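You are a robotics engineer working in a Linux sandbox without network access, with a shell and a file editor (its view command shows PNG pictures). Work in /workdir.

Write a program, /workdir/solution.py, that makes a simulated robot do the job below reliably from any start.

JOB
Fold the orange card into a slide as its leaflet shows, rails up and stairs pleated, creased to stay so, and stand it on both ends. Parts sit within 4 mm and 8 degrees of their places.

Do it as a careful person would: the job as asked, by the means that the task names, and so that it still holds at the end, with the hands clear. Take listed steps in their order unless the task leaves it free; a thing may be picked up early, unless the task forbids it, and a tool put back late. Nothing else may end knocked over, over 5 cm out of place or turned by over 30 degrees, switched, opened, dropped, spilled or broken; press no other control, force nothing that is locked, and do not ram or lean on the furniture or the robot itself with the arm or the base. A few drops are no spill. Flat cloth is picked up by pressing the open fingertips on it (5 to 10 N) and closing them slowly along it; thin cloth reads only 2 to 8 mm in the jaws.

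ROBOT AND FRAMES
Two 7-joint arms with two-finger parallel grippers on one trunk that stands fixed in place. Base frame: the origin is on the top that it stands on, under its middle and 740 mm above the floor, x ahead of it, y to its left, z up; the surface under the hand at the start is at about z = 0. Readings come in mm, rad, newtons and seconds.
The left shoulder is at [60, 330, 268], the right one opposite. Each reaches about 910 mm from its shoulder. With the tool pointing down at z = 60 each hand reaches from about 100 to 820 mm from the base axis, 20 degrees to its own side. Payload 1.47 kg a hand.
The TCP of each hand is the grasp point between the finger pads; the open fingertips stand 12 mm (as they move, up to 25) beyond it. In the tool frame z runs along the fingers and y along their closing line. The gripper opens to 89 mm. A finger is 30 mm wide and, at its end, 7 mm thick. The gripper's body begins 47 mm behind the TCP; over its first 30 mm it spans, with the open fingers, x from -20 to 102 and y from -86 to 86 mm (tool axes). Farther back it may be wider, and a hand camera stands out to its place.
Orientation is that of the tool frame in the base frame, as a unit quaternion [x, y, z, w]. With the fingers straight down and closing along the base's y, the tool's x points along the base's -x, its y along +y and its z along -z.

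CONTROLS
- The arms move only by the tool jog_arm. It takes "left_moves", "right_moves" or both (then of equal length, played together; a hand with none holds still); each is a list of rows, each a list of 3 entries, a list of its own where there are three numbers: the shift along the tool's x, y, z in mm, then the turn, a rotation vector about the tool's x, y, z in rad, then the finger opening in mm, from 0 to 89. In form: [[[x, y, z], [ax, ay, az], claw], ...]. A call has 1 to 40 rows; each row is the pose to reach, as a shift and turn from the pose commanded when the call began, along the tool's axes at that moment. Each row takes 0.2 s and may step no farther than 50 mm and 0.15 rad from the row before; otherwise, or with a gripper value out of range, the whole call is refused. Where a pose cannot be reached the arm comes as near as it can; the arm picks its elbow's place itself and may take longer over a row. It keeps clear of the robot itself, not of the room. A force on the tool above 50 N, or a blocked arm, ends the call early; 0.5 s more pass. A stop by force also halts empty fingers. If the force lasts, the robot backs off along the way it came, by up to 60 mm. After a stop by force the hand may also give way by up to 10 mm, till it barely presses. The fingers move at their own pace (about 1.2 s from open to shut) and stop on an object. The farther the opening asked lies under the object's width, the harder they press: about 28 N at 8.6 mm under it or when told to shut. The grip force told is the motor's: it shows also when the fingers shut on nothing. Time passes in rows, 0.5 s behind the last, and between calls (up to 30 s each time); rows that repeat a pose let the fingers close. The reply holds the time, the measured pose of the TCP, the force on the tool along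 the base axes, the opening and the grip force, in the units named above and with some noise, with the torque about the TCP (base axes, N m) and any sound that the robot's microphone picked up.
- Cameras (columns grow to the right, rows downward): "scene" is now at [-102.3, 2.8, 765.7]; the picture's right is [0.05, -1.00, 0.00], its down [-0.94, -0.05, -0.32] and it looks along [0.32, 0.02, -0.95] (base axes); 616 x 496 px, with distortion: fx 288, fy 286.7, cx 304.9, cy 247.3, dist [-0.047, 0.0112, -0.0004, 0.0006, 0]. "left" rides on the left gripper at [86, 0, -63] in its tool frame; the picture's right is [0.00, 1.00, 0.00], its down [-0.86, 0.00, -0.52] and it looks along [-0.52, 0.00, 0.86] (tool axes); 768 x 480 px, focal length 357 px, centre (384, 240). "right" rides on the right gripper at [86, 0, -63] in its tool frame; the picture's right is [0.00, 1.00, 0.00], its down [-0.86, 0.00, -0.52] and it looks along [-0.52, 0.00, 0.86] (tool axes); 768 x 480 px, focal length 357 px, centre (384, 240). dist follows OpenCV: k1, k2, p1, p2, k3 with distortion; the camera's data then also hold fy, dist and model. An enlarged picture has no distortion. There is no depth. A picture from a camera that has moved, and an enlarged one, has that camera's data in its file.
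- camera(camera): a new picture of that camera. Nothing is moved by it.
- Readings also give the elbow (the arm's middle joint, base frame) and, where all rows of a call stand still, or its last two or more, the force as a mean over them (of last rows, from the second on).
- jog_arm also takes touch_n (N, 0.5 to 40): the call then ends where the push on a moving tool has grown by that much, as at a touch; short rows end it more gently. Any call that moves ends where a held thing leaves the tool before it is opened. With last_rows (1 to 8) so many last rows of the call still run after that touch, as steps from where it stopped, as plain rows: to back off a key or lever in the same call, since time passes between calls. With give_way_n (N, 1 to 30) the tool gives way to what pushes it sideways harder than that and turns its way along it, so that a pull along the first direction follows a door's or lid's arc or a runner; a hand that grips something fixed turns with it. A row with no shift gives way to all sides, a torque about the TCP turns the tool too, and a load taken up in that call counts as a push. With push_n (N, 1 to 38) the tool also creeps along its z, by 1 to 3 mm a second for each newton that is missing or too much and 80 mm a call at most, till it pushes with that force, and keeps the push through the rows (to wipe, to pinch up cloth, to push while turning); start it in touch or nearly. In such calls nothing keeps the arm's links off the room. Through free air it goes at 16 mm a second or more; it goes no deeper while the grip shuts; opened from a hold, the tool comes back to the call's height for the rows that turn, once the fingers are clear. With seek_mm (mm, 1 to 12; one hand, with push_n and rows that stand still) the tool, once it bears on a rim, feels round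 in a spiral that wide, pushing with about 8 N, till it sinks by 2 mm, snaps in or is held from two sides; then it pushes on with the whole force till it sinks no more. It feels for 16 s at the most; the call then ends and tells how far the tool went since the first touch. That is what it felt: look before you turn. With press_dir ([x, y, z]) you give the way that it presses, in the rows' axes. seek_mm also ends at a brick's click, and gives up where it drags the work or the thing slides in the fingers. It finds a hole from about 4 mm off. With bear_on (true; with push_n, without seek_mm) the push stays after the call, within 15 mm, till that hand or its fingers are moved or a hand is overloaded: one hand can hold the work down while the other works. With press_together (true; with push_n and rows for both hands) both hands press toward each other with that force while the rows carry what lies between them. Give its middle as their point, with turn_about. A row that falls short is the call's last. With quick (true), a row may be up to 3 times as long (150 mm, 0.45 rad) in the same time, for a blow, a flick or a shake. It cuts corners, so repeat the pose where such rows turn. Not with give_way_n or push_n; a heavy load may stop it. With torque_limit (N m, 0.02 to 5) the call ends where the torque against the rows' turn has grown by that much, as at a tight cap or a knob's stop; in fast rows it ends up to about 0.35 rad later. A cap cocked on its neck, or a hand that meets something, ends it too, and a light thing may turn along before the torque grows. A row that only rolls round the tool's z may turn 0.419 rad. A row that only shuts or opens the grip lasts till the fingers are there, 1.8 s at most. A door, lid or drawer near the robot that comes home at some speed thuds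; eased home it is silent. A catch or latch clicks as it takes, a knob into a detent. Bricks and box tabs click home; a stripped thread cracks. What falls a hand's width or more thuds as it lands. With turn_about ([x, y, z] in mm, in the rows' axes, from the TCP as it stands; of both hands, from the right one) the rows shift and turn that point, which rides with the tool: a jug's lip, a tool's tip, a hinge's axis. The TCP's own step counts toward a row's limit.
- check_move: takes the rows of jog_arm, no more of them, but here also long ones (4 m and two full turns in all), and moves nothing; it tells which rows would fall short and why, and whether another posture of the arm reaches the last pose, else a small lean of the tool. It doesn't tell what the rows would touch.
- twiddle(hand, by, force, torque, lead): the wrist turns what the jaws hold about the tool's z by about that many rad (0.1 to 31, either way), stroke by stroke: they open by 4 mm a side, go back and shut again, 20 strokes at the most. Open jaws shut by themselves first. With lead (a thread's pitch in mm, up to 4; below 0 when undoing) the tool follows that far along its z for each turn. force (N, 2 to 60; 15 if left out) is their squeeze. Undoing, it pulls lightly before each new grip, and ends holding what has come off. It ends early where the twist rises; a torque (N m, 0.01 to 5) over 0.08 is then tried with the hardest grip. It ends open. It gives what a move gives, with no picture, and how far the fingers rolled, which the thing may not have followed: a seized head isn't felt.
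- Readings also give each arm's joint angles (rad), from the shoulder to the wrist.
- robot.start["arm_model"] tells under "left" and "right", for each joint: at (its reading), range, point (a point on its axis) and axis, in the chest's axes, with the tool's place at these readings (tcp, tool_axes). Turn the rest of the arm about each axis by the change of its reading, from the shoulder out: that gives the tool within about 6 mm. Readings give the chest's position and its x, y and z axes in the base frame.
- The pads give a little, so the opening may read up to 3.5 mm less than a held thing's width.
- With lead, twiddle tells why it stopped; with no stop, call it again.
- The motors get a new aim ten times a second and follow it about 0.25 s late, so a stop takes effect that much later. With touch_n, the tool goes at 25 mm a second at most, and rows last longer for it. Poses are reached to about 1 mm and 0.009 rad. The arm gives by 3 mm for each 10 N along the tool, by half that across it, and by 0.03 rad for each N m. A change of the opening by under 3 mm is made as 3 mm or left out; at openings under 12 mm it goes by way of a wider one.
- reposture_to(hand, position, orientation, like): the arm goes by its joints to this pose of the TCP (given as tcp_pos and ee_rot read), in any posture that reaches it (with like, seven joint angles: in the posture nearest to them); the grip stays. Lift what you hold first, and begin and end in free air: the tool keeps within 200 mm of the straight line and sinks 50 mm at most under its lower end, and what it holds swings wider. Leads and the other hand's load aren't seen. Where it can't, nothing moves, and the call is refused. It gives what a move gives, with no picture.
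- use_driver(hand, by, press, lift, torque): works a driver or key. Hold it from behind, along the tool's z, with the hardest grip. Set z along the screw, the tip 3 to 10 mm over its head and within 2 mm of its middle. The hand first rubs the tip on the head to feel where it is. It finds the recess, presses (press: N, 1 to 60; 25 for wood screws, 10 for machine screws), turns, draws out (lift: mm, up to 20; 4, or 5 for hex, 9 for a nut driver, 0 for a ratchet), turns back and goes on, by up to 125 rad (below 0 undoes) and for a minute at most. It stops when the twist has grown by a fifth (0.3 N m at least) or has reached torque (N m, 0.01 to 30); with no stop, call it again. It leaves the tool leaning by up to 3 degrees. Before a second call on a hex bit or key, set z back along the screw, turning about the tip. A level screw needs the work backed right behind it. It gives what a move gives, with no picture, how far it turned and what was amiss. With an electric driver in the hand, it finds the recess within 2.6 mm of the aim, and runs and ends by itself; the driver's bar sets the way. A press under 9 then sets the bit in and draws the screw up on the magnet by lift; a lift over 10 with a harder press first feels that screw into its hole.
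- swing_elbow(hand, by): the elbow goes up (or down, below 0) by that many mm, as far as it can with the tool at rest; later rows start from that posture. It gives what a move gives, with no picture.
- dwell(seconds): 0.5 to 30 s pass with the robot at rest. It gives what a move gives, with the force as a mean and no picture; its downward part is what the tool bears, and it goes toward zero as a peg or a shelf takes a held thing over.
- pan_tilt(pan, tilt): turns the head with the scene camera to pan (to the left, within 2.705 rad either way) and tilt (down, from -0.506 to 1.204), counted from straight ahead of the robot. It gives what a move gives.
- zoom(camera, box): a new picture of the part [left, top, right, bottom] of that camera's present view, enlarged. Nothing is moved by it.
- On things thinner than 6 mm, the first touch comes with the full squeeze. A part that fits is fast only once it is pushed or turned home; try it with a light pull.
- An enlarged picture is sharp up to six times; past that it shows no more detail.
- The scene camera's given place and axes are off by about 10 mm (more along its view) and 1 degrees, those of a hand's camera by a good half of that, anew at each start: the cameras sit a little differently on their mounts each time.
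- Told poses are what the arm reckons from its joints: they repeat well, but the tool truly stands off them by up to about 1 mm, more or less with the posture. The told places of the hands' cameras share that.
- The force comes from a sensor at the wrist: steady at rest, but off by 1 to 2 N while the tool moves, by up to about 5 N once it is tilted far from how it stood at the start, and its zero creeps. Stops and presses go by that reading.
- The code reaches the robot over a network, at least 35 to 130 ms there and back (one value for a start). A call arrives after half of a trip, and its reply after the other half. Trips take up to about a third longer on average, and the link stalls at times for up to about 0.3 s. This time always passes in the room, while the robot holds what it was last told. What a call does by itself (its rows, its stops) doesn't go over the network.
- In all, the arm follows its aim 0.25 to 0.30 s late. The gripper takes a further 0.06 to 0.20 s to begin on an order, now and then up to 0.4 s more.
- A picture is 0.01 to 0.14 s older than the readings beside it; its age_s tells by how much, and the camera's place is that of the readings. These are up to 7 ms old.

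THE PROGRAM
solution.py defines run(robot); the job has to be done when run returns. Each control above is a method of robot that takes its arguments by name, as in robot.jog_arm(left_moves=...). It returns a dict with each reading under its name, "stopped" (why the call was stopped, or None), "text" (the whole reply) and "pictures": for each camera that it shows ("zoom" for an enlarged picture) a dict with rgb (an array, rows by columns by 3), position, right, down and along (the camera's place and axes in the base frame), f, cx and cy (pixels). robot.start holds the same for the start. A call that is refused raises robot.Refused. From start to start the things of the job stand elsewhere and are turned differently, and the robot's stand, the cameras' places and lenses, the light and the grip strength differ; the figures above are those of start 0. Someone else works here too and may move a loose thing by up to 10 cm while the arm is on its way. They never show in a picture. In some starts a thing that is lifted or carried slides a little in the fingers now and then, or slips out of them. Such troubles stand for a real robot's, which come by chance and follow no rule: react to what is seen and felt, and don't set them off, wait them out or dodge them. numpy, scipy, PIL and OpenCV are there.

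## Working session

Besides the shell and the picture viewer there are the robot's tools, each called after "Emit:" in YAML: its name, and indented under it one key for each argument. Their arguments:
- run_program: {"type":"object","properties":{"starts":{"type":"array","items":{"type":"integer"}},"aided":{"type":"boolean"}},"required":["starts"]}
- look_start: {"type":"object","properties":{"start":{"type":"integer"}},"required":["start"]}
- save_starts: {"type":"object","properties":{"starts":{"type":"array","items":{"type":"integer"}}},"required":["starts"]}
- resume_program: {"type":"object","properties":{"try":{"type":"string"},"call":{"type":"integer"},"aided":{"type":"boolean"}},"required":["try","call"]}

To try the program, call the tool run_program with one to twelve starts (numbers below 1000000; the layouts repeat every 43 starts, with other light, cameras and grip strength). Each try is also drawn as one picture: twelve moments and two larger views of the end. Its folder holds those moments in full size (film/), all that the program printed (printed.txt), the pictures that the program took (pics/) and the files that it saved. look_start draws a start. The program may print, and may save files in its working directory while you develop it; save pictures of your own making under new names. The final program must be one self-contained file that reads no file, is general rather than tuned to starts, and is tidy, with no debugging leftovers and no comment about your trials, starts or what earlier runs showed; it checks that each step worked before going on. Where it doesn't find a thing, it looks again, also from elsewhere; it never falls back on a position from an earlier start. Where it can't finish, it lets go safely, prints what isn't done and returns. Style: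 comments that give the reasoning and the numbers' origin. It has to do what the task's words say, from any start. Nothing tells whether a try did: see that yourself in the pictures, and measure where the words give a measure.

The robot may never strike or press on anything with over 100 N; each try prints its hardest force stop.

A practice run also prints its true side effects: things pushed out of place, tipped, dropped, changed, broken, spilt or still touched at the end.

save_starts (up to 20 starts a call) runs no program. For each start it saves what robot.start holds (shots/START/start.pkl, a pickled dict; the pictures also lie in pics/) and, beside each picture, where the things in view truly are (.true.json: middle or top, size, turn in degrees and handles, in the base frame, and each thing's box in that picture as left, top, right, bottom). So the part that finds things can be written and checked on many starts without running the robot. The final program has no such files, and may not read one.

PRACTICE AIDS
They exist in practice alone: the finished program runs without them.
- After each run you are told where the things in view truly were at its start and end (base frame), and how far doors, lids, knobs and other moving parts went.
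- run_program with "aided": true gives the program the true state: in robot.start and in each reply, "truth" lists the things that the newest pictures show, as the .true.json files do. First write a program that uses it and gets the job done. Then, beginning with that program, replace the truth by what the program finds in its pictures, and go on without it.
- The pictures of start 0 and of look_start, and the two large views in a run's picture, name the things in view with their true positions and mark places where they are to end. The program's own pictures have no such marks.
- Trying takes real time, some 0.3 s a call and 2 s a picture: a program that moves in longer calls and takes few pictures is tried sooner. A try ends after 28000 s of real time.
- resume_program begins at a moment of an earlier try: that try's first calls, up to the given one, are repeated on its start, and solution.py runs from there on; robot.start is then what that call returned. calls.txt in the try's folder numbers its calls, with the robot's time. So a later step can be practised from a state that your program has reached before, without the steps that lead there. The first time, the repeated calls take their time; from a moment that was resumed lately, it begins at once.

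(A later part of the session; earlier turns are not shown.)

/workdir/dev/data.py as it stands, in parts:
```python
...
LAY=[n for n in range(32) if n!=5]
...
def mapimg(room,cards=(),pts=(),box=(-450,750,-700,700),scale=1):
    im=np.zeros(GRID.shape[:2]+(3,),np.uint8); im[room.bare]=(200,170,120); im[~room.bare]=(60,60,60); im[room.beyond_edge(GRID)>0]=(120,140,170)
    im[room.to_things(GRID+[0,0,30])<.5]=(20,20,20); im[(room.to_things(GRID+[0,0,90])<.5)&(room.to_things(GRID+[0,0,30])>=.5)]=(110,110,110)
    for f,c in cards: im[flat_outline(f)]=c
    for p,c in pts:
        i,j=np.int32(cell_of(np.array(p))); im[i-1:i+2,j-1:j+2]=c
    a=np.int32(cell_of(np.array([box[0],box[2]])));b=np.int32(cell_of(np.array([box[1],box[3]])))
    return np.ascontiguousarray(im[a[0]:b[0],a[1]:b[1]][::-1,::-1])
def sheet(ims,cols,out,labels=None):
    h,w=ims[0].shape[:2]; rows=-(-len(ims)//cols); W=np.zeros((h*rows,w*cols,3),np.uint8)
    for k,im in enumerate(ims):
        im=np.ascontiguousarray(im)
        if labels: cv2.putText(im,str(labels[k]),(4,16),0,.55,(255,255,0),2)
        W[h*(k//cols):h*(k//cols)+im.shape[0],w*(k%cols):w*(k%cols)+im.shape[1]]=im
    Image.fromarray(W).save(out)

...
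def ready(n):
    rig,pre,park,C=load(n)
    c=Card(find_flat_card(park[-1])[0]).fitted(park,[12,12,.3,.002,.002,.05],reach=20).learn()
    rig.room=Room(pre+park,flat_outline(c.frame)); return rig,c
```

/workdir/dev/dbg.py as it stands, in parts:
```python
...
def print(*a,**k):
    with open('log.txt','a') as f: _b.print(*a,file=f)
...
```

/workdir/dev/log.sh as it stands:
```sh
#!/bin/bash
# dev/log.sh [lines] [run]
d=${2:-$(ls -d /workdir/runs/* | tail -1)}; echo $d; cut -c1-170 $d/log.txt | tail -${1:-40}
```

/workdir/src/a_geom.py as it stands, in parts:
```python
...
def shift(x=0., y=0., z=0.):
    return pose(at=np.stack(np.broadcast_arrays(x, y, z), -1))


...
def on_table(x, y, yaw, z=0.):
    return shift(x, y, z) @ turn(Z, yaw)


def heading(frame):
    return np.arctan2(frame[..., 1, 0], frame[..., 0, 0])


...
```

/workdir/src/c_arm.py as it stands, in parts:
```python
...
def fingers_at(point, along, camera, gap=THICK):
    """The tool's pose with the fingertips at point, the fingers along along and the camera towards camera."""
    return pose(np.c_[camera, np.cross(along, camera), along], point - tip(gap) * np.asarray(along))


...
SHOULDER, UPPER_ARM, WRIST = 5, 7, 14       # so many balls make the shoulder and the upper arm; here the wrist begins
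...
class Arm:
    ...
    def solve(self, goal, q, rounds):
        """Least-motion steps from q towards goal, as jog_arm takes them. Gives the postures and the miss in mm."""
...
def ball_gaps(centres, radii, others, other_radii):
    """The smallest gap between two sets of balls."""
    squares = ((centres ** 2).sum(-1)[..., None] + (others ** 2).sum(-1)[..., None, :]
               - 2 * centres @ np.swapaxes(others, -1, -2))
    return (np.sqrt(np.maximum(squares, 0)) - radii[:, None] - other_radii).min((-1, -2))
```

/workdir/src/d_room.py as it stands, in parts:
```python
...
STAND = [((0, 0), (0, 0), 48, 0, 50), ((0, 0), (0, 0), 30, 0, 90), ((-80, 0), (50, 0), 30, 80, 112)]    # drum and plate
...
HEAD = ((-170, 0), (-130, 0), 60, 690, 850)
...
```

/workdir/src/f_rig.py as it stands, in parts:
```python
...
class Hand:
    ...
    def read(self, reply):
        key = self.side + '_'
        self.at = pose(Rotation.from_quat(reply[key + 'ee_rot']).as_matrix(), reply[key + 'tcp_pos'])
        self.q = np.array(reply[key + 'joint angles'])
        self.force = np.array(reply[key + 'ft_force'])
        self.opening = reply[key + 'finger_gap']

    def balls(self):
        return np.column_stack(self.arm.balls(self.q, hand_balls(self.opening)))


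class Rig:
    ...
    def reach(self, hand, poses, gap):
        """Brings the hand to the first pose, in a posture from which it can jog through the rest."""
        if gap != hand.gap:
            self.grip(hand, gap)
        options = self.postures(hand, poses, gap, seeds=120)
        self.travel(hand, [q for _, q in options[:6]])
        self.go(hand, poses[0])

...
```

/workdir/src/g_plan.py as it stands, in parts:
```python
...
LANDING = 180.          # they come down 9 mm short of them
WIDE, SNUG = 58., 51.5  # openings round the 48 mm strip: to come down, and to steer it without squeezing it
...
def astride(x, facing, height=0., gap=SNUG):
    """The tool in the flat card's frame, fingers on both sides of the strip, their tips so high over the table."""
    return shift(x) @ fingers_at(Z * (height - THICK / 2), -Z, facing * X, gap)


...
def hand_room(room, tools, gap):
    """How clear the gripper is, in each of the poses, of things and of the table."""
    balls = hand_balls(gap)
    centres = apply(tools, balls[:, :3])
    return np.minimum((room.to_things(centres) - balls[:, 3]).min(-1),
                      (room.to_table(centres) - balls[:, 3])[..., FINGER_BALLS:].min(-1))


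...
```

```bash
cd /workdir; cat dev/dbg.py dev/data.py dev/t_plan.py
```

```text
# ---- development wrappers
import builtins as _b
def print(*a,**k):
    with open('log.txt','a') as f: _b.print(*a,file=f)
import time as _time, pickle as _pickle
np.set_printoptions(precision=1, suppress=True, linewidth=200)
_NAMES=['platform','top riser','upper tread','middle riser','lower tread','bottom riser','far rail','near rail']
_T={'n':0,'last':None,'truth':{}}
_note=Rig.note
def _note2(self,reply):
    _T['last']=reply
    t=reply.get('truth')
    for th in ((t['things'] if isinstance(t,dict) else t) or []): _T['truth'][th['name'].replace('orange card slide ','')]=th
    r=_note(self,reply)
    if r and 'as much as was asked' not in r: print('   stopped:',r[:160])
    tx=reply.get('text') or ''
    if 'short' in tx or 'reach' in tx: print('   text:',tx.split('time_s')[0][:300].replace('\n',' '))
    return r
Rig.note=_note2
_view=Rig.view
def _view2(self,name):
    cam=self.robot.camera
    def spy(**k):
        r=cam(**k); t=r.get('truth')
        for th in ((t['things'] if isinstance(t,dict) else t) or []): _T['truth'][th['name'].replace('orange card slide ','')]=th
        return r
    class R:
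        def __getattr__(s,a): return spy if a=='camera' else getattr(real,a)
    real=self.robot; self.robot=R()
    try: return _view(self,name)
    finally: self.robot=real
Rig.view=_view2
def _overlay(view,card):
    im=view.rgb.astype(np.uint8).copy()
    P=inv(view.frame)@view.hands.get(card.holder,np.eye(4))@card.frame@panel_frames(card.folds,card.anchor)
    panel,place,normal=outline_points(view,P)
    if len(panel):
        for p in view.pixels(apply(P[panel],place[:,None])[:,0]): cv2.circle(im,tuple(np.int32(np.round(p)).tolist()),1,(0,255,0),-1)
    return im
_fitted=Card.fitted
def _fitted2(self,views,*a,**k):
    c=_fitted(self,views,*a,**k); _T['n']+=1; t=_T['truth']; err=''
    P=views[-1].hands.get(c.holder,np.eye(4))@c.frame@panel_frames(c.folds,c.anchor)
    if 'orange card slide' in t: err='chute err %s'%(apply(P[0],np.array([[80.,0,0]]))[0]-t['orange card slide']['centre'])
    if 'bottom riser' in t: err+=' end err %s'%(apply(P[6],np.array([[330.,0,0]]))[0]-t['bottom riser']['centre'])
    step=inv(self.frame)@c.frame
    print(' fit%d t%.0f n%d match %.2f moved %s %s %s'%(_T['n'],_T['last']['time_s'],len(views),c.match,step[:3,3],np.degrees(rotvec(step)),err))
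    if abs(c.folds).max()>10: print('     folds',c.folds,'true',[t.get(n,{}).get('now') for n in _NAMES] if t else '')
    keep=[(cam,cam.offset) for cam,_,_ in getattr(c,'mounts',[])]
    for cam,off,_ in getattr(c,'mounts',[]): cam.offset=off
    cv2.imwrite('fit%02d.jpg'%_T['n'],_overlay(views[-1],c)[...,::-1])
    for cam,off in keep: cam.offset=off
    return c
Card.fitted=_fitted2
class _Count:
    def __init__(s,robot,n=0): s.real=robot; _T['calls']=n
    def __getattr__(s,a):
        f=getattr(s.real,a)
        if a in ('start','Refused'): return f
        def g(*x,**k):
            try: r=f(*x,**k)
            except s.real.Refused as e: print("   refused",a,str(e)[:150]); raise
            _T["calls"]+=1; return r
        return g
class _P(_pickle.Pickler):
    def persistent_id(s,o):
        if isinstance(o,type) and globals().get(o.__name__) is o and o.__module__==Rig.__module__: return ('c',o.__name__)
        if isinstance(o,_Count): return ('r',)
        if isinstance(o,np.ndarray) and o.nbytes>1e6:
            import os; f=os.path.abspath('big%x_%d.npy'%(id(o),o.size))
            if not os.path.exists(f): np.save(f,o.astype(np.float16) if o.dtype==np.float32 else o)
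            return ('b',f)
def _restore(robot,path):
    n=int(path.split('ck')[-1][:-4]); r=_Count(robot,n)
    class U(_pickle.Unpickler):
        def persistent_load(s,p):
            if p[0]=='b': x=np.load(p[1]); return x.astype(np.float32) if x.dtype==np.float16 else x
            return globals()[p[1]] if p[0]=='c' else r
    _T['last']=robot.start
    return U(open('/workdir/runs/'+path,'rb')).load()
def _log(f,name):
    def g(*a,**k):
        if _T.get('ck') and 'plan' not in name: _P(open('ck%d.pkl'%_T['calls'],'wb')).dump(a)
        t=_time.process_time(); print('>',name,[getattr(x,'side',x) for x in a[1:] if not isinstance(x,(np.ndarray,list,Stroke))],'t%.0f'%_T['last']['time_s'],'call',_T.get('calls')); r=f(*a,**k)
        if isinstance(r,Stroke): print('   stroke',r.hand.side,r.facing,round(r.place),r.tools()[0][:2,3],r.tools()[-1][:2,3],'cpu %.0f'%(_time.process_time()-t))
        return r
    return g
for _n in ['study','shove','take','relocate','plan_shove','plan_nudge','plan_stroke','stand','survey']:
    if _n in globals(): globals()[_n]=_log(globals()[_n],_n)
for _c,_ms in ((Chute,['__init__','start_rail','crease_rail','bend_platform']),(Stairs,['__init__','pleat'])):
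    for _m in _ms: setattr(_c,_m,_log(getattr(_c,_m),_m))

def _guard(f):
    def g(robot):
        import traceback
        try: f(robot)
        except Exception as e:
            print(''.join(l for l in traceback.format_exc().splitlines(True) if '~~' not in l and '^^' not in l and 'r=f(*a' not in l and ', in g' not in l)[-900:]); _b.print('FAILED',repr(e)[:200])
    return g
def _trace(rig,cam,every=4,pics=False):
    """splits follow() into pieces and prints the true folds"""
    def follow(hand,poses):
        for i in range(0,len(poses),every):
            p=poses[i:i+every]; rig.play(hand,p+p[-1:]); r=rig.robot.camera(camera=cam); t={th['name'].replace('orange card slide ','') :th for th in (r['truth']['things'] if isinstance(r['truth'],dict) else r['truth'])}
            print('   ',i+len(p),[t.get(n,{}).get('now') for n in _NAMES],'gaps',[h.opening for h in rig.hands],'F',hand.force,'M',_T['last'][hand.side+'_ft_torque'],'off %.1f %.3f'%apart(hand.at,hand.aim))
    rig.follow=follow

def _peek(rig,cam):
    """prints the true folds at each hold"""
    old=rig.wait
    def wait(s):
        old(s)
        if s>2:
            r=rig.robot.camera(camera=cam() if callable(cam) else cam); t={th['name'].replace('orange card slide ','') :th for th in (r['truth']['things'] if isinstance(r['truth'],dict) else r['truth'])}
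            print('    held',[t.get(n,{}).get('now') for n in _NAMES],'gaps',[h.opening for h in rig.hands],'F',[h.force for h in rig.hands])
    return wait
import sys,glob,pickle,time,json,os
sys.path.insert(0,'/workdir')
import numpy as np
from PIL import Image
_src=''.join(open(f).read() for f in sorted(glob.glob('/workdir/src/[a-z]_*.py')))
open('/tmp/sol_%d.py'%os.getpid(),'w').write(_src)
exec(compile(_src,'/tmp/sol_%d.py'%os.getpid(),'exec'))
np.set_printoptions(precision=2,suppress=True,linewidth=170)
LAY=[n for n in range(32) if n!=5]
class Dummy:
    class Refused(Exception): pass
    def __init__(s,start): s.start=start
def survey_data(n):
    return pickle.load(open(glob.glob('/workdir/runs/03[2-5]_start%d/survey.pkl'%n)[0],'rb'))
def truth_card(truths,z=.9):
    """flat card's frame from truth lists"""
    mids={'orange card slide':(80,0),'platform':(182,0),'top riser':(218,0),'upper tread':(246,0),'middle riser':(274,0),'lower tread':(302,0),'bottom riser':(330,0)}
    U=[];P=[];yaw=None
    for t in truths:
        for th in (t['things'] if isinstance(t,dict) else t or []):
            k=th['name'].replace('orange card slide ','')
            if k in mids:
                U.append(mids[k][0]); P.append(th['centre'][:2])
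                if 'yaw' in th and k=='orange card slide': yaw=np.radians(th['yaw'])
    if not U: return None
    U=np.array(U,float);P=np.array(P)
    if np.ptp(U)>150: d=np.polyfit(U,P,1)[0]; yaw=np.arctan2(d[1],d[0])
    if yaw is None: return None
    o=(P-np.outer(U,[np.cos(yaw),np.sin(yaw)])).mean(0)
    return on_table(*o,yaw,z)
def mkview(rig,entry,name='scene'):
    pic,truth,read=entry
    for h in rig.hands: h.read(read); h.aim=h.at
    return View(pic,rig.cameras[name],np.vstack([STAND_BALLS]+[h.balls() for h in rig.hands]),{h:h.at for h in rig.hands},rig.wood)
def load(n):
    d=survey_data(n); d['start']['pictures']={'scene':d['pre0'][0]}; rig=Rig(Dummy(d['start']))
    pre=[mkview(rig,d['pre%g'%p]) for p in (1.4,-1.4,0)]
    park=[mkview(rig,d['park%g'%p]) for p in (1.4,-1.4,0)]
    return rig,pre,park,truth_card([d[k][1] for k in d if k!='start'])
def mapimg(room,cards=(),pts=(),box=(-450,750,-700,700),scale=1):
    im=np.zeros(GRID.shape[:2]+(3,),np.uint8); im[room.bare]=(200,170,120); im[~room.bare]=(60,60,60); im[room.beyond_edge(GRID)>0]=(120,140,170)
    im[room.to_things(GRID+[0,0,30])<.5]=(20,20,20); im[(room.to_things(GRID+[0,0,90])<.5)&(room.to_things(GRID+[0,0,30])>=.5)]=(110,110,110)
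    for f,c in cards: im[flat_outline(f)]=c
    for p,c in pts:
        i,j=np.int32(cell_of(np.array(p))); im[i-1:i+2,j-1:j+2]=c
    a=np.int32(cell_of(np.array([box[0],box[2]])));b=np.int32(cell_of(np.array([box[1],box[3]])))
    return np.ascontiguousarray(im[a[0]:b[0],a[1]:b[1]][::-1,::-1])
def sheet(ims,cols,out,labels=None):
    h,w=ims[0].shape[:2]; rows=-(-len(ims)//cols); W=np.zeros((h*rows,w*cols,3),np.uint8)
    for k,im in enumerate(ims):
        im=np.ascontiguousarray(im)
        if labels: cv2.putText(im,str(labels[k]),(4,16),0,.55,(255,255,0),2)
        W[h*(k//cols):h*(k//cols)+im.shape[0],w*(k%cols):w*(k%cols)+im.shape[1]]=im
    Image.fromarray(W).save(out)

def overlay(view,card,box=None,k=1):
    im=cv2.resize(view.rgb.astype(np.uint8),None,fx=k,fy=k,interpolation=cv2.INTER_CUBIC)
    P=inv(view.frame)@view.hands.get(card.holder,np.eye(4))@card.frame@panel_frames(card.folds,card.anchor)
    panel,place,normal=outline_points(view,P)
    if len(panel):
        for p in view.pixels(apply(P[panel],place[:,None])[:,0]): cv2.circle(im,tuple(np.int32(np.round(k*(p+.5)-.5)).tolist()),1,(0,255,0),-1)
    return im if box is None else im[int(box[1]*k):int(box[3]*k),int(box[0]*k):int(box[2]*k)]

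def ready(n):
    rig,pre,park,C=load(n)
    c=Card(find_flat_card(park[-1])[0]).fitted(park,[12,12,.3,.002,.002,.05],reach=20).learn()
    rig.room=Room(pre+park,flat_outline(c.frame)); return rig,c
exec(open('/workdir/dev/data.py').read())
ims=[]; L=[int(a) for a in sys.argv[2:]] or LAY
for n in L:
    rig,c=ready(n); t=time.time(); F=c.frame; cards=[(F,(255,120,0))]; pts=[]; txt=''
    for k in range(3):
        s=plan_shove(rig,F); kind='shove'
        if not s: s=plan_nudge(rig,F); kind='nudge'
        if not s: txt+=' NONE'; break
        F=s.frames[-1]; cards.append((F,(255,255,0) if kind=='shove' else (0,255,0))); W=np.array(s.way()); pts+=[(p,(255,0,0) if s.hand.sign>0 else (0,0,255)) for p in W[:,:3,3]]
        txt+=' %s %s %d u%.0f hand %.0f card %.0f post %.0f;'%(kind,s.hand.side,s.facing,s.place,hand_room(rig.room,W,SNUG).min(),rig.room.to_things(apply(s.frames,FLAT_RIM)).min(),max([0]+[w for w,_ in rig.postures(s.hand,s.way(),SNUG)]))
        if kind=='shove':
            p=choose_pinch(rig,F); txt+=' pinch %s'%(p and (round(p[0]),p[1].side,p[2]),); break
    print(n,txt,'t %.0f'%(time.time()-t),flush=True)
    ims.append(mapimg(rig.room,cards,pts,box=(-300,600,-560,560)))
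sheet(ims,6,sys.argv[1],L)
```

Emit:
resume_program:
  try: "044_start26"
  call: 228
  aided: true

```text
start 26: the program ran to its end; ended at 574 s after 27 calls; force stops 0; side effects: none; picture: runs/045_start26/film.png
truly, at the start (base frame, mm): orange card slide middle [141.0, 19.0, 1.0], turned -116.0 degrees; orange card slide far rail middle [170.0, 4.0, 1.0], turned to 0.0 degrees (shut 92.0, open 0.0); orange card slide platform middle [97.0, -73.0, 1.0], turned to -0.0 degrees (shut -42.0, open 0.0); orange card slide near rail middle [111.0, 32.0, 1.0], turned to 0.0 degrees (shut 92.0, open 0.0); orange card slide top riser middle [81.0, -106.0, 1.0], turned to -0.0 degrees (shut -94.0, open 0.0); orange card slide upper tread middle [69.0, -131.0, 1.0], turned to -0.0 degrees (shut 94.0, open 0.0)
truly, at the end (base frame, mm): orange card slide middle [98.0, -120.0, 44.0], turned 53.0 degrees
truly, parts that move: orange card slide far rail turns from 92 (shut) to 0 (open) degrees: 0 at the start, 0 to 146.8 on the way, 87.5 at the end; orange card slide platform turns from -42 (shut) to 0 (open) degrees: -0 at the start, -77.2 to 0.2 on the way, -42.5 at the end; orange card slide near rail turns from 92 (shut) to 0 (open) degrees: 0 at the start, -0.5 to 156.2 on the way, 93.3 at the end; orange card slide top riser turns from -94 (shut) to 0 (open) degrees: -0 at the start, -140 to -0 on the way, -81.3 at the end; orange card slide upper tread turns from 94 (shut) to 0 (open) degrees: -0 at the start, -1 to 156.2 on the way, 90 at the end; orange card slide middle riser turns from -94 (shut) to 0 (open) degrees: -0 at the start, -140 to 2 on the way, -81.8 at the end; orange card slide lower tread turns from 94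 (shut) to 0 (open) degrees: 0 at the start, -0.5 to 154.9 on the way, 91.6 at the end; orange card slide bottom riser turns from -94 (shut) to 0 (open) degrees: -0 at the start, -140 to 0.2 on the way, -83.5 at the end
```

```bash
cd /workdir; dev/log.sh 40; ls runs/045_start26 runs/045_start26/film
```

```text
/workdir/runs/045_start26
> pleat [5] t494 call 228
    held [-47.1, -140.0, 134.9, -140.0, 107.9, -140.0, 87.5, 93.3] gaps [2.1, 2.1] F [array([0. , 2.9, 1.1]), array([-3.3,  1.7,  2.2])]
 fit1 t529 n1 match 1.00 moved [ 0.1 -0.4  0.2] [0.1 0.1 0.1] chute err [-0.1 -0.6  0.1] end err [-0.1 -0.1 -1. ]
     folds [-46.6 -85.9  89.6 -84.   90.6 -84.   94.9  92.9] true [-47.1, -86.3, 90.4, -84.5, 91.7, -83.5, 87.5, 93.3]
> stand [] t534 call 241
 fit2 t549 n1 match 0.91 moved [ 2.3  2.2 -6.8] [ 0.1  0.2 -1. ] chute err [ 0.1 -0.8  0.5] end err [-308.9 -104.  -466. ]
     folds [-42.7 -81.   89.1 -81.2  90.5 -84.   94.9  92.9] true [-42.5, -81.3, 90.0, -81.8, 91.6, -83.5, 87.5, 93.3]
    held [None, None, None, None, None, None, None, None] gaps [14.0, 88.9] F [array([-0.6, -0.2,  1. ]), array([-0.3, -0.5, -0.1])]
[-42.5, -81.3, 90.0, -81.8, 91.6, -83.5, 87.5, 93.3]
runs/045_start26:
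big7f27a09a1230_6300000.npy
calls.txt
ck228.pkl
ck241.pkl
film
film.png
fit01.jpg
fit02.jpg
log.txt
pics
printed.txt
solution.py

runs/045_start26/film:
00_177s.png
01_198s.png
02_222s.png
03_236s.png
04_269s.png
05_307s.png
06_346s.png
07_394s.png
08_454s.png
09_488s.png
10_549s.png
11_574s.png
```

View /workdir/runs/045_start26/film.png

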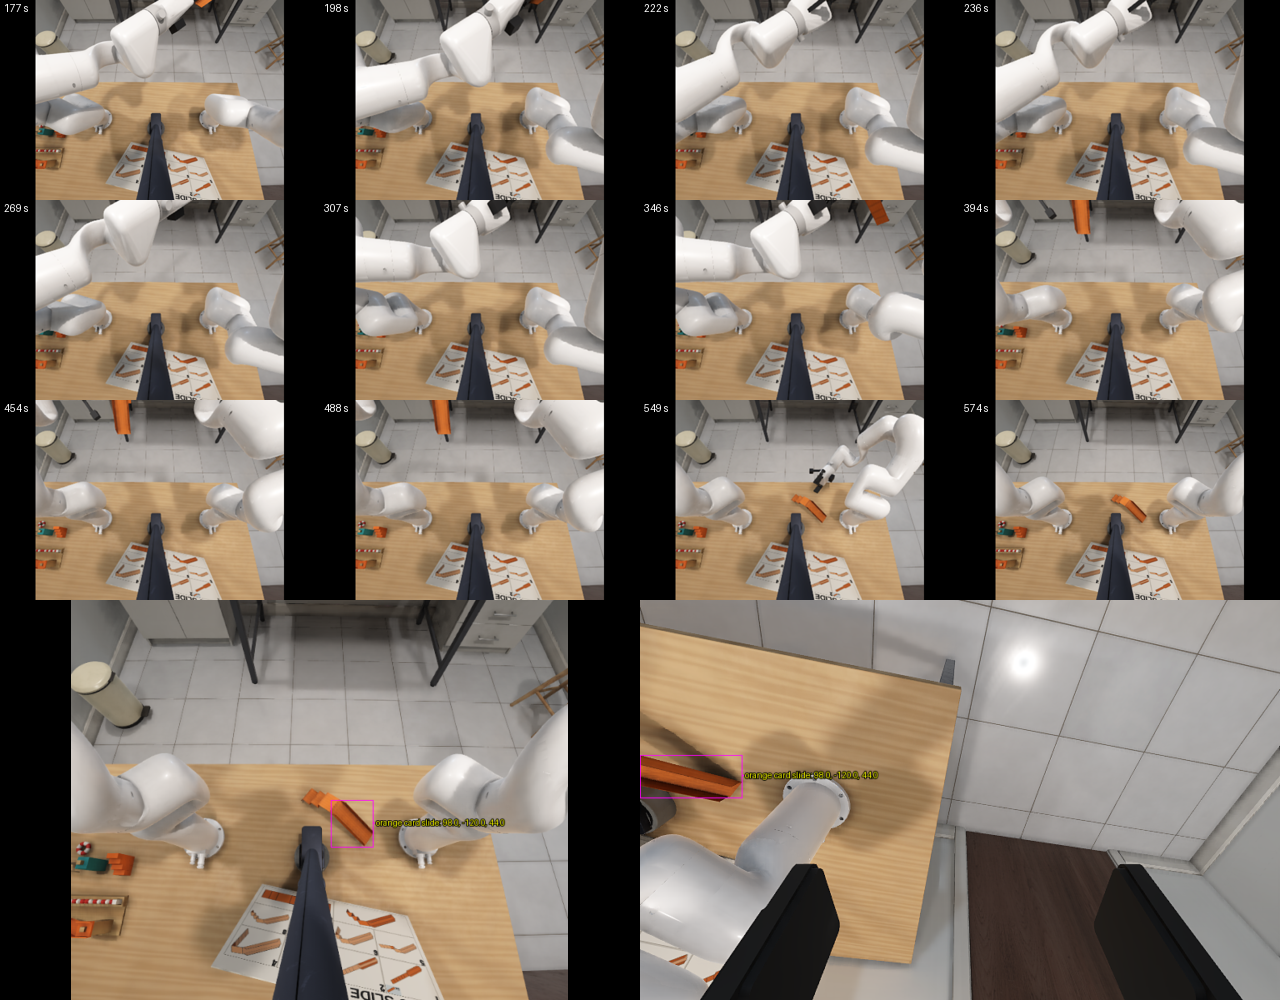

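```bash
cd /workdir
cat > dev/t_maps.py <<'E'
exec(open('/workdir/dev/data.py').read())
ims=[]; L=[int(a) for a in sys.argv[2:]] or LAY
for n in L:
    rig,c=ready(n); F=c.frame
    ims.append(mapimg(rig.room,[(F,(255,120,0))],box=(-250,650,-520,520)))
    print(n,'foot',F[:2,3].round(),'yaw %.0f'%np.degrees(heading(F)),'plat',(F@shift(180))[:2,3].round(),'edge %.0f out %s'%(rig.room.edge,rig.room.outward[:2]),'room',[round(float(hand_room(rig.room,F@astride(LANDING,s),WIDE))) for s in (1,-1)])
sheet(ims,6,sys.argv[1],L)
E
OMP_NUM_THREADS=1 python3 dev/t_maps.py pics/maps.png
```

```text
0 foot [132.  52.] yaw -68 plat [ 198. -116.] edge 72 out [-1.    0.01] room [47, 47]
1 foot [181. 105.] yaw -124 plat [ 80. -44.] edge 73 out [-1.    0.01] room [-29, -29]
2 foot [116.  45.] yaw -74 plat [ 166. -128.] edge 74 out [-1.    0.02] room [-1, -1]
3 foot [146.  54.] yaw -92 plat [ 140. -126.] edge 73 out [-1.  0.] room [56, 40]
4 foot [146. 315.] yaw 10 plat [324. 347.] edge 269 out [-0.7   0.72] room [-13, -13]
6 foot [180. 191.] yaw -116 plat [103.  29.] edge 72 out [-1.    0.01] room [-13, -16]
7 foot [160.  94.] yaw -117 plat [ 78. -66.] edge 75 out [-1.    0.02] room [-11, -11]
8 foot [129. 118.] yaw -104 plat [ 85. -56.] edge 122 out [-1.    0.01] room [-10, -10]
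9 foot [  75. -192.] yaw 72 plat [130. -21.] edge 271 out [ 1.   -0.01] room [-20, -20]
10 foot [109.   1.] yaw -82 plat [ 135. -177.] edge 71 out [-1. -0.] room [28, 51]
11 foot [104.  74.] yaw -69 plat [169. -94.] edge 73 out [-1.   -0.02] room [6, 6]
12 foot [109.  60.] yaw -71 plat [ 167. -110.] edge 74 out [-1.    0.02] room [22, 22]
13 foot [130. 125.] yaw -105 plat [ 82. -49.] edge 120 out [-1.  0.] room [-19, -19]
14 foot [177. -94.] yaw 103 plat [135.  81.] edge 72 out [-1.    0.01] room [23, 23]
15 foot [ 70. 100.] yaw 59 plat [162. 255.] edge 72 out [-1.  0.] room [-2, -2]
16 foot [137. 174.] yaw -107 plat [84.  2.] edge 120 out [-1.  0.] room [-33, -33]
17 foot [130.  65.] yaw -80 plat [ 160. -113.] edge 72 out [-1.   -0.02] room [64, 37]
18 foot [78. 35.] yaw 73 plat [132. 207.] edge 74 out [-1.   -0.02] room [26, 37]
19 foot [  25. -218.] yaw 69 plat [ 88. -49.] edge 218 out [ 1. -0.] room [-19, -19]
20 foot [141.  94.] yaw -82 plat [164. -85.] edge 72 out [-1.  0.] room [58, 43]
21 foot [161.  75.] yaw -89 plat [ 163. -105.] edge 73 out [-1.  0.] room [44, 44]
22 foot [141.  50.] yaw -89 plat [ 145. -130.] edge 72 out [-1. -0.] room [59, 41]
23 foot [ 79. -84.] yaw 47 plat [201.  49.] edge 69 out [-1.  0.] room [45, 31]
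24 foot [120.  75.] yaw -87 plat [ 130. -105.] edge 71 out [-1.    0.01] room [43, 17]
25 foot [ 107. -158.] yaw 94 plat [94. 22.] edge 268 out [1. 0.] room [-33, -33]
26 foot [175.  94.] yaw -115 plat [ 98. -69.] edge 319 out [1.   0.01] room [-6, -6]
27 foot [109.  62.] yaw -64 plat [ 187. -100.] edge 72 out [-1.    0.01] room [17, 17]
28 foot [118. -26.] yaw 81 plat [148. 152.] edge 75 out [-1.    0.01] room [55, 42]
29 foot [108. 152.] yaw -94 plat [ 96. -28.] edge 73 out [-1.    0.01] room [-27, -27]
30 foot [172. 250.] yaw 53 plat [280. 394.] edge 271 out [-0.71  0.7 ] room [-21, -21]
31 foot [156.  95.] yaw -114 plat [ 84. -70.] edge 73 out [-1.    0.01] room [-4, -4]
```

View /workdir/pics/maps.png

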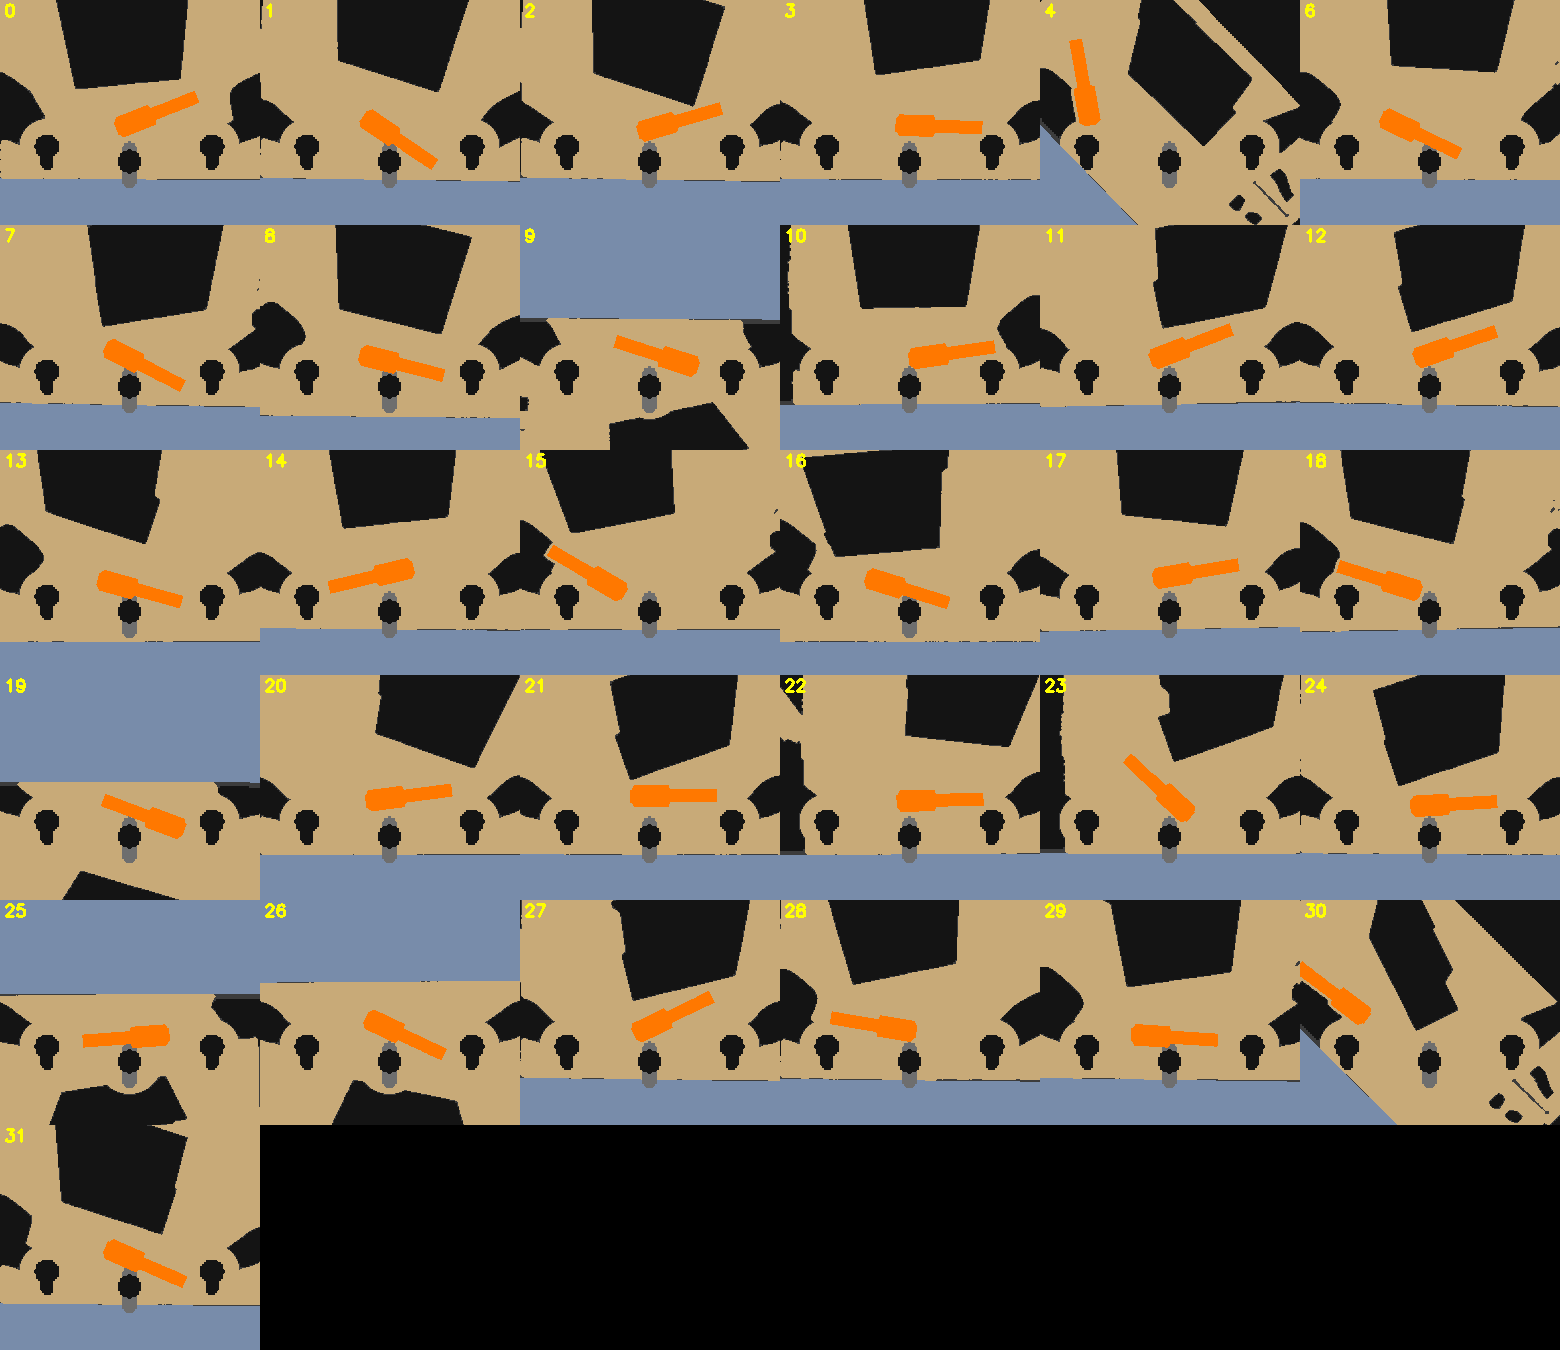

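```bash
cd /workdir; cat > dev/t_reach.py <<'E'
exec(open('/workdir/dev/data.py').read())
import matplotlib; matplotlib.use('Agg'); import matplotlib.pyplot as plt
rig,c=ready(3); hand=rig.hands[0]; arm=hand.arm; print(arm.low,arm.high,arm.axes)
room=rig.room
xs=np.arange(-120,420,20.); ys=np.arange(-400,620,20.)
P=np.stack(np.meshgrid(xs,ys,indexing='ij'),-1).reshape(-1,2)
best=np.full(len(P),-50.); Q=np.zeros((len(P),7)); best2=best.copy()
t=time.time()
# stand only
def stand_dist(p):
    d=np.full(p.shape[:-1],1e3)
    for a,b,radius,foot,top in STAND+[HEAD]:
        line=np.subtract(b,a); along=np.clip((p[...,:2]-a)@line/max(line@line,1),0,1)
        s=np.linalg.norm(p[...,:2]-a-along[...,None]*line,axis=-1)-radius
        d=np.minimum(d,np.hypot(np.maximum(s,0),np.maximum(0,np.maximum(foot-p[...,2],p[...,2]-top))))
    return d
for k in range(40):
    goal=on_table(P[:,0],P[:,1],rig.random.uniform(-3,3,len(P)))@fingers_at(Z*0,-Z,X,SNUG)
    q,miss=arm.solve(goal,rig.random.uniform(.8*arm.low,.8*arm.high,(len(P),7)),30)
    ce,r=arm.balls(q,np.array([[0,0,-165,44.],[0,0,-120,45.]]))
    cl=np.min([(stand_dist(ce[:,SHOULDER:])-r[SHOULDER:]).min(-1),(ce[:,UPPER_ARM:,2]-r[UPPER_ARM:]).min(-1),ball_gaps(ce[:,WRIST:],r[WRIST:],ce[:,:UPPER_ARM],r[:UPPER_ARM])],0)
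    ok=(miss<.5)&(np.minimum(q-arm.low,arm.high-q)[:,:6].min(-1)>.08)
    cl=np.where(ok,cl,-50); up=cl>best; best[up]=cl[up]; Q[up]=q[up]
    best2=np.maximum(best2,np.where(q[:,3]<2.2,cl,-50))
print(time.time()-t)
f,ax=plt.subplots(2,1,figsize=(14,14))
for a,b in zip(ax,(best,best2)):
    a.imshow(b.reshape(len(xs),len(ys)),origin='lower',extent=[ys[0]-10,ys[-1]+10,xs[0]-10,xs[-1]+10],vmin=-30,vmax=50,cmap='RdYlGn'); a.invert_xaxis()
    for p,v in zip(P,b):
        if -20<v<50: a.text(p[1],p[0],'%d'%v,ha='center',va='center',fontsize=7)
plt.tight_layout(); plt.savefig('pics/reach.png',dpi=90)
for p in [(60,160),(0,160),(60,140),(0,120),(60,-140),(20,-140),(60,200)]:
    i=np.argmin(np.linalg.norm(P-p,axis=1)); print(p,round(best[i]),Q[i])
E
OMP_NUM_THREADS=1 python3 dev/t_reach.py
```

```text
Traceback (most recent call last):
  File "/workdir/dev/t_reach.py", line 2, in <module>
    import matplotlib; matplotlib.use('Agg'); import matplotlib.pyplot as plt
    ^^^^^^^^^^^^^^^^^
ModuleNotFoundError: No module named 'matplotlib'
```

```bash
cd /workdir; python3 - <<'E'
s=open('dev/t_reach.py').read()
s=s.replace("import matplotlib; matplotlib.use('Agg'); import matplotlib.pyplot as plt\n","")
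a=s.index("f,ax=plt"); b=s.index("for p in [(60,160)")
s=s[:a]+'''ims=[]
for b in (best,best2):
    B=b.reshape(len(xs),len(ys))[::-1,::-1]; v=np.clip((B+20)/60,0,1)
    im=cv2.resize(np.uint8(np.stack([255*(1-v),255*v,0*v],-1)),None,fx=24,fy=20,interpolation=cv2.INTER_NEAREST)
    for i in range(len(xs)):
        for j in range(len(ys)):
            if -20<B[i,j]<50: cv2.putText(im,'%d'%B[i,j],(j*24+2,i*20+14),0,.38,(0,0,0),1)
        if i%3==0: cv2.putText(im,'%d'%xs[::-1][i],(0,i*20+14),0,.4,(255,255,255),1)
    for j in range(0,len(ys),3): cv2.putText(im,'%d'%ys[::-1][j],(j*24,12),0,.4,(255,255,255),1)
    ims.append(im)
sheet(ims,1,'pics/reach.png')
'''+s[b:]
open('dev/t_reach.py','w').write(s)
E
OMP_NUM_THREADS=1 python3 dev/t_reach.py
```

```text
[-3.05 -2.02 -3.05 -0.05 -3.05 -1.66 -3.05] [3.05 2.06 3.05 3.16 3.05 3.11 3.05] [[ 0.  0. -1.]
 [-0.  1.  0.]
 [ 0.  0. -1.]
 [-0.  1. -0.]
 [-0. -0. -1.]
 [-0.  1. -0.]
 [-0. -0. -1.]]
7.7572548389434814
(60, 160) 49 [-2.94 -1.01 -1.44  2.99  1.79 -1.03 -0.41]
(0, 160) -6 [ 0.21 -0.34  1.43  2.84 -2.35 -0.49 -2.1 ]
(60, 140) 34 [ 2.72  0.12 -1.27  2.73 -2.84 -0.4   2.05]
(0, 120) 36 [ 2.68 -0.62 -1.19  3.05 -1.08  0.66  0.73]
(60, -140) 69 [ 0.3   1.43  1.51  2.13 -1.48  1.44 -2.86]
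(20, -140) 42 [-2.74 -1.35 -1.67  2.12 -1.43  1.37  0.84]
(60, 200) 29 [-2.54  0.2  -2.37  2.94 -2.75 -0.37 -2.89]
```

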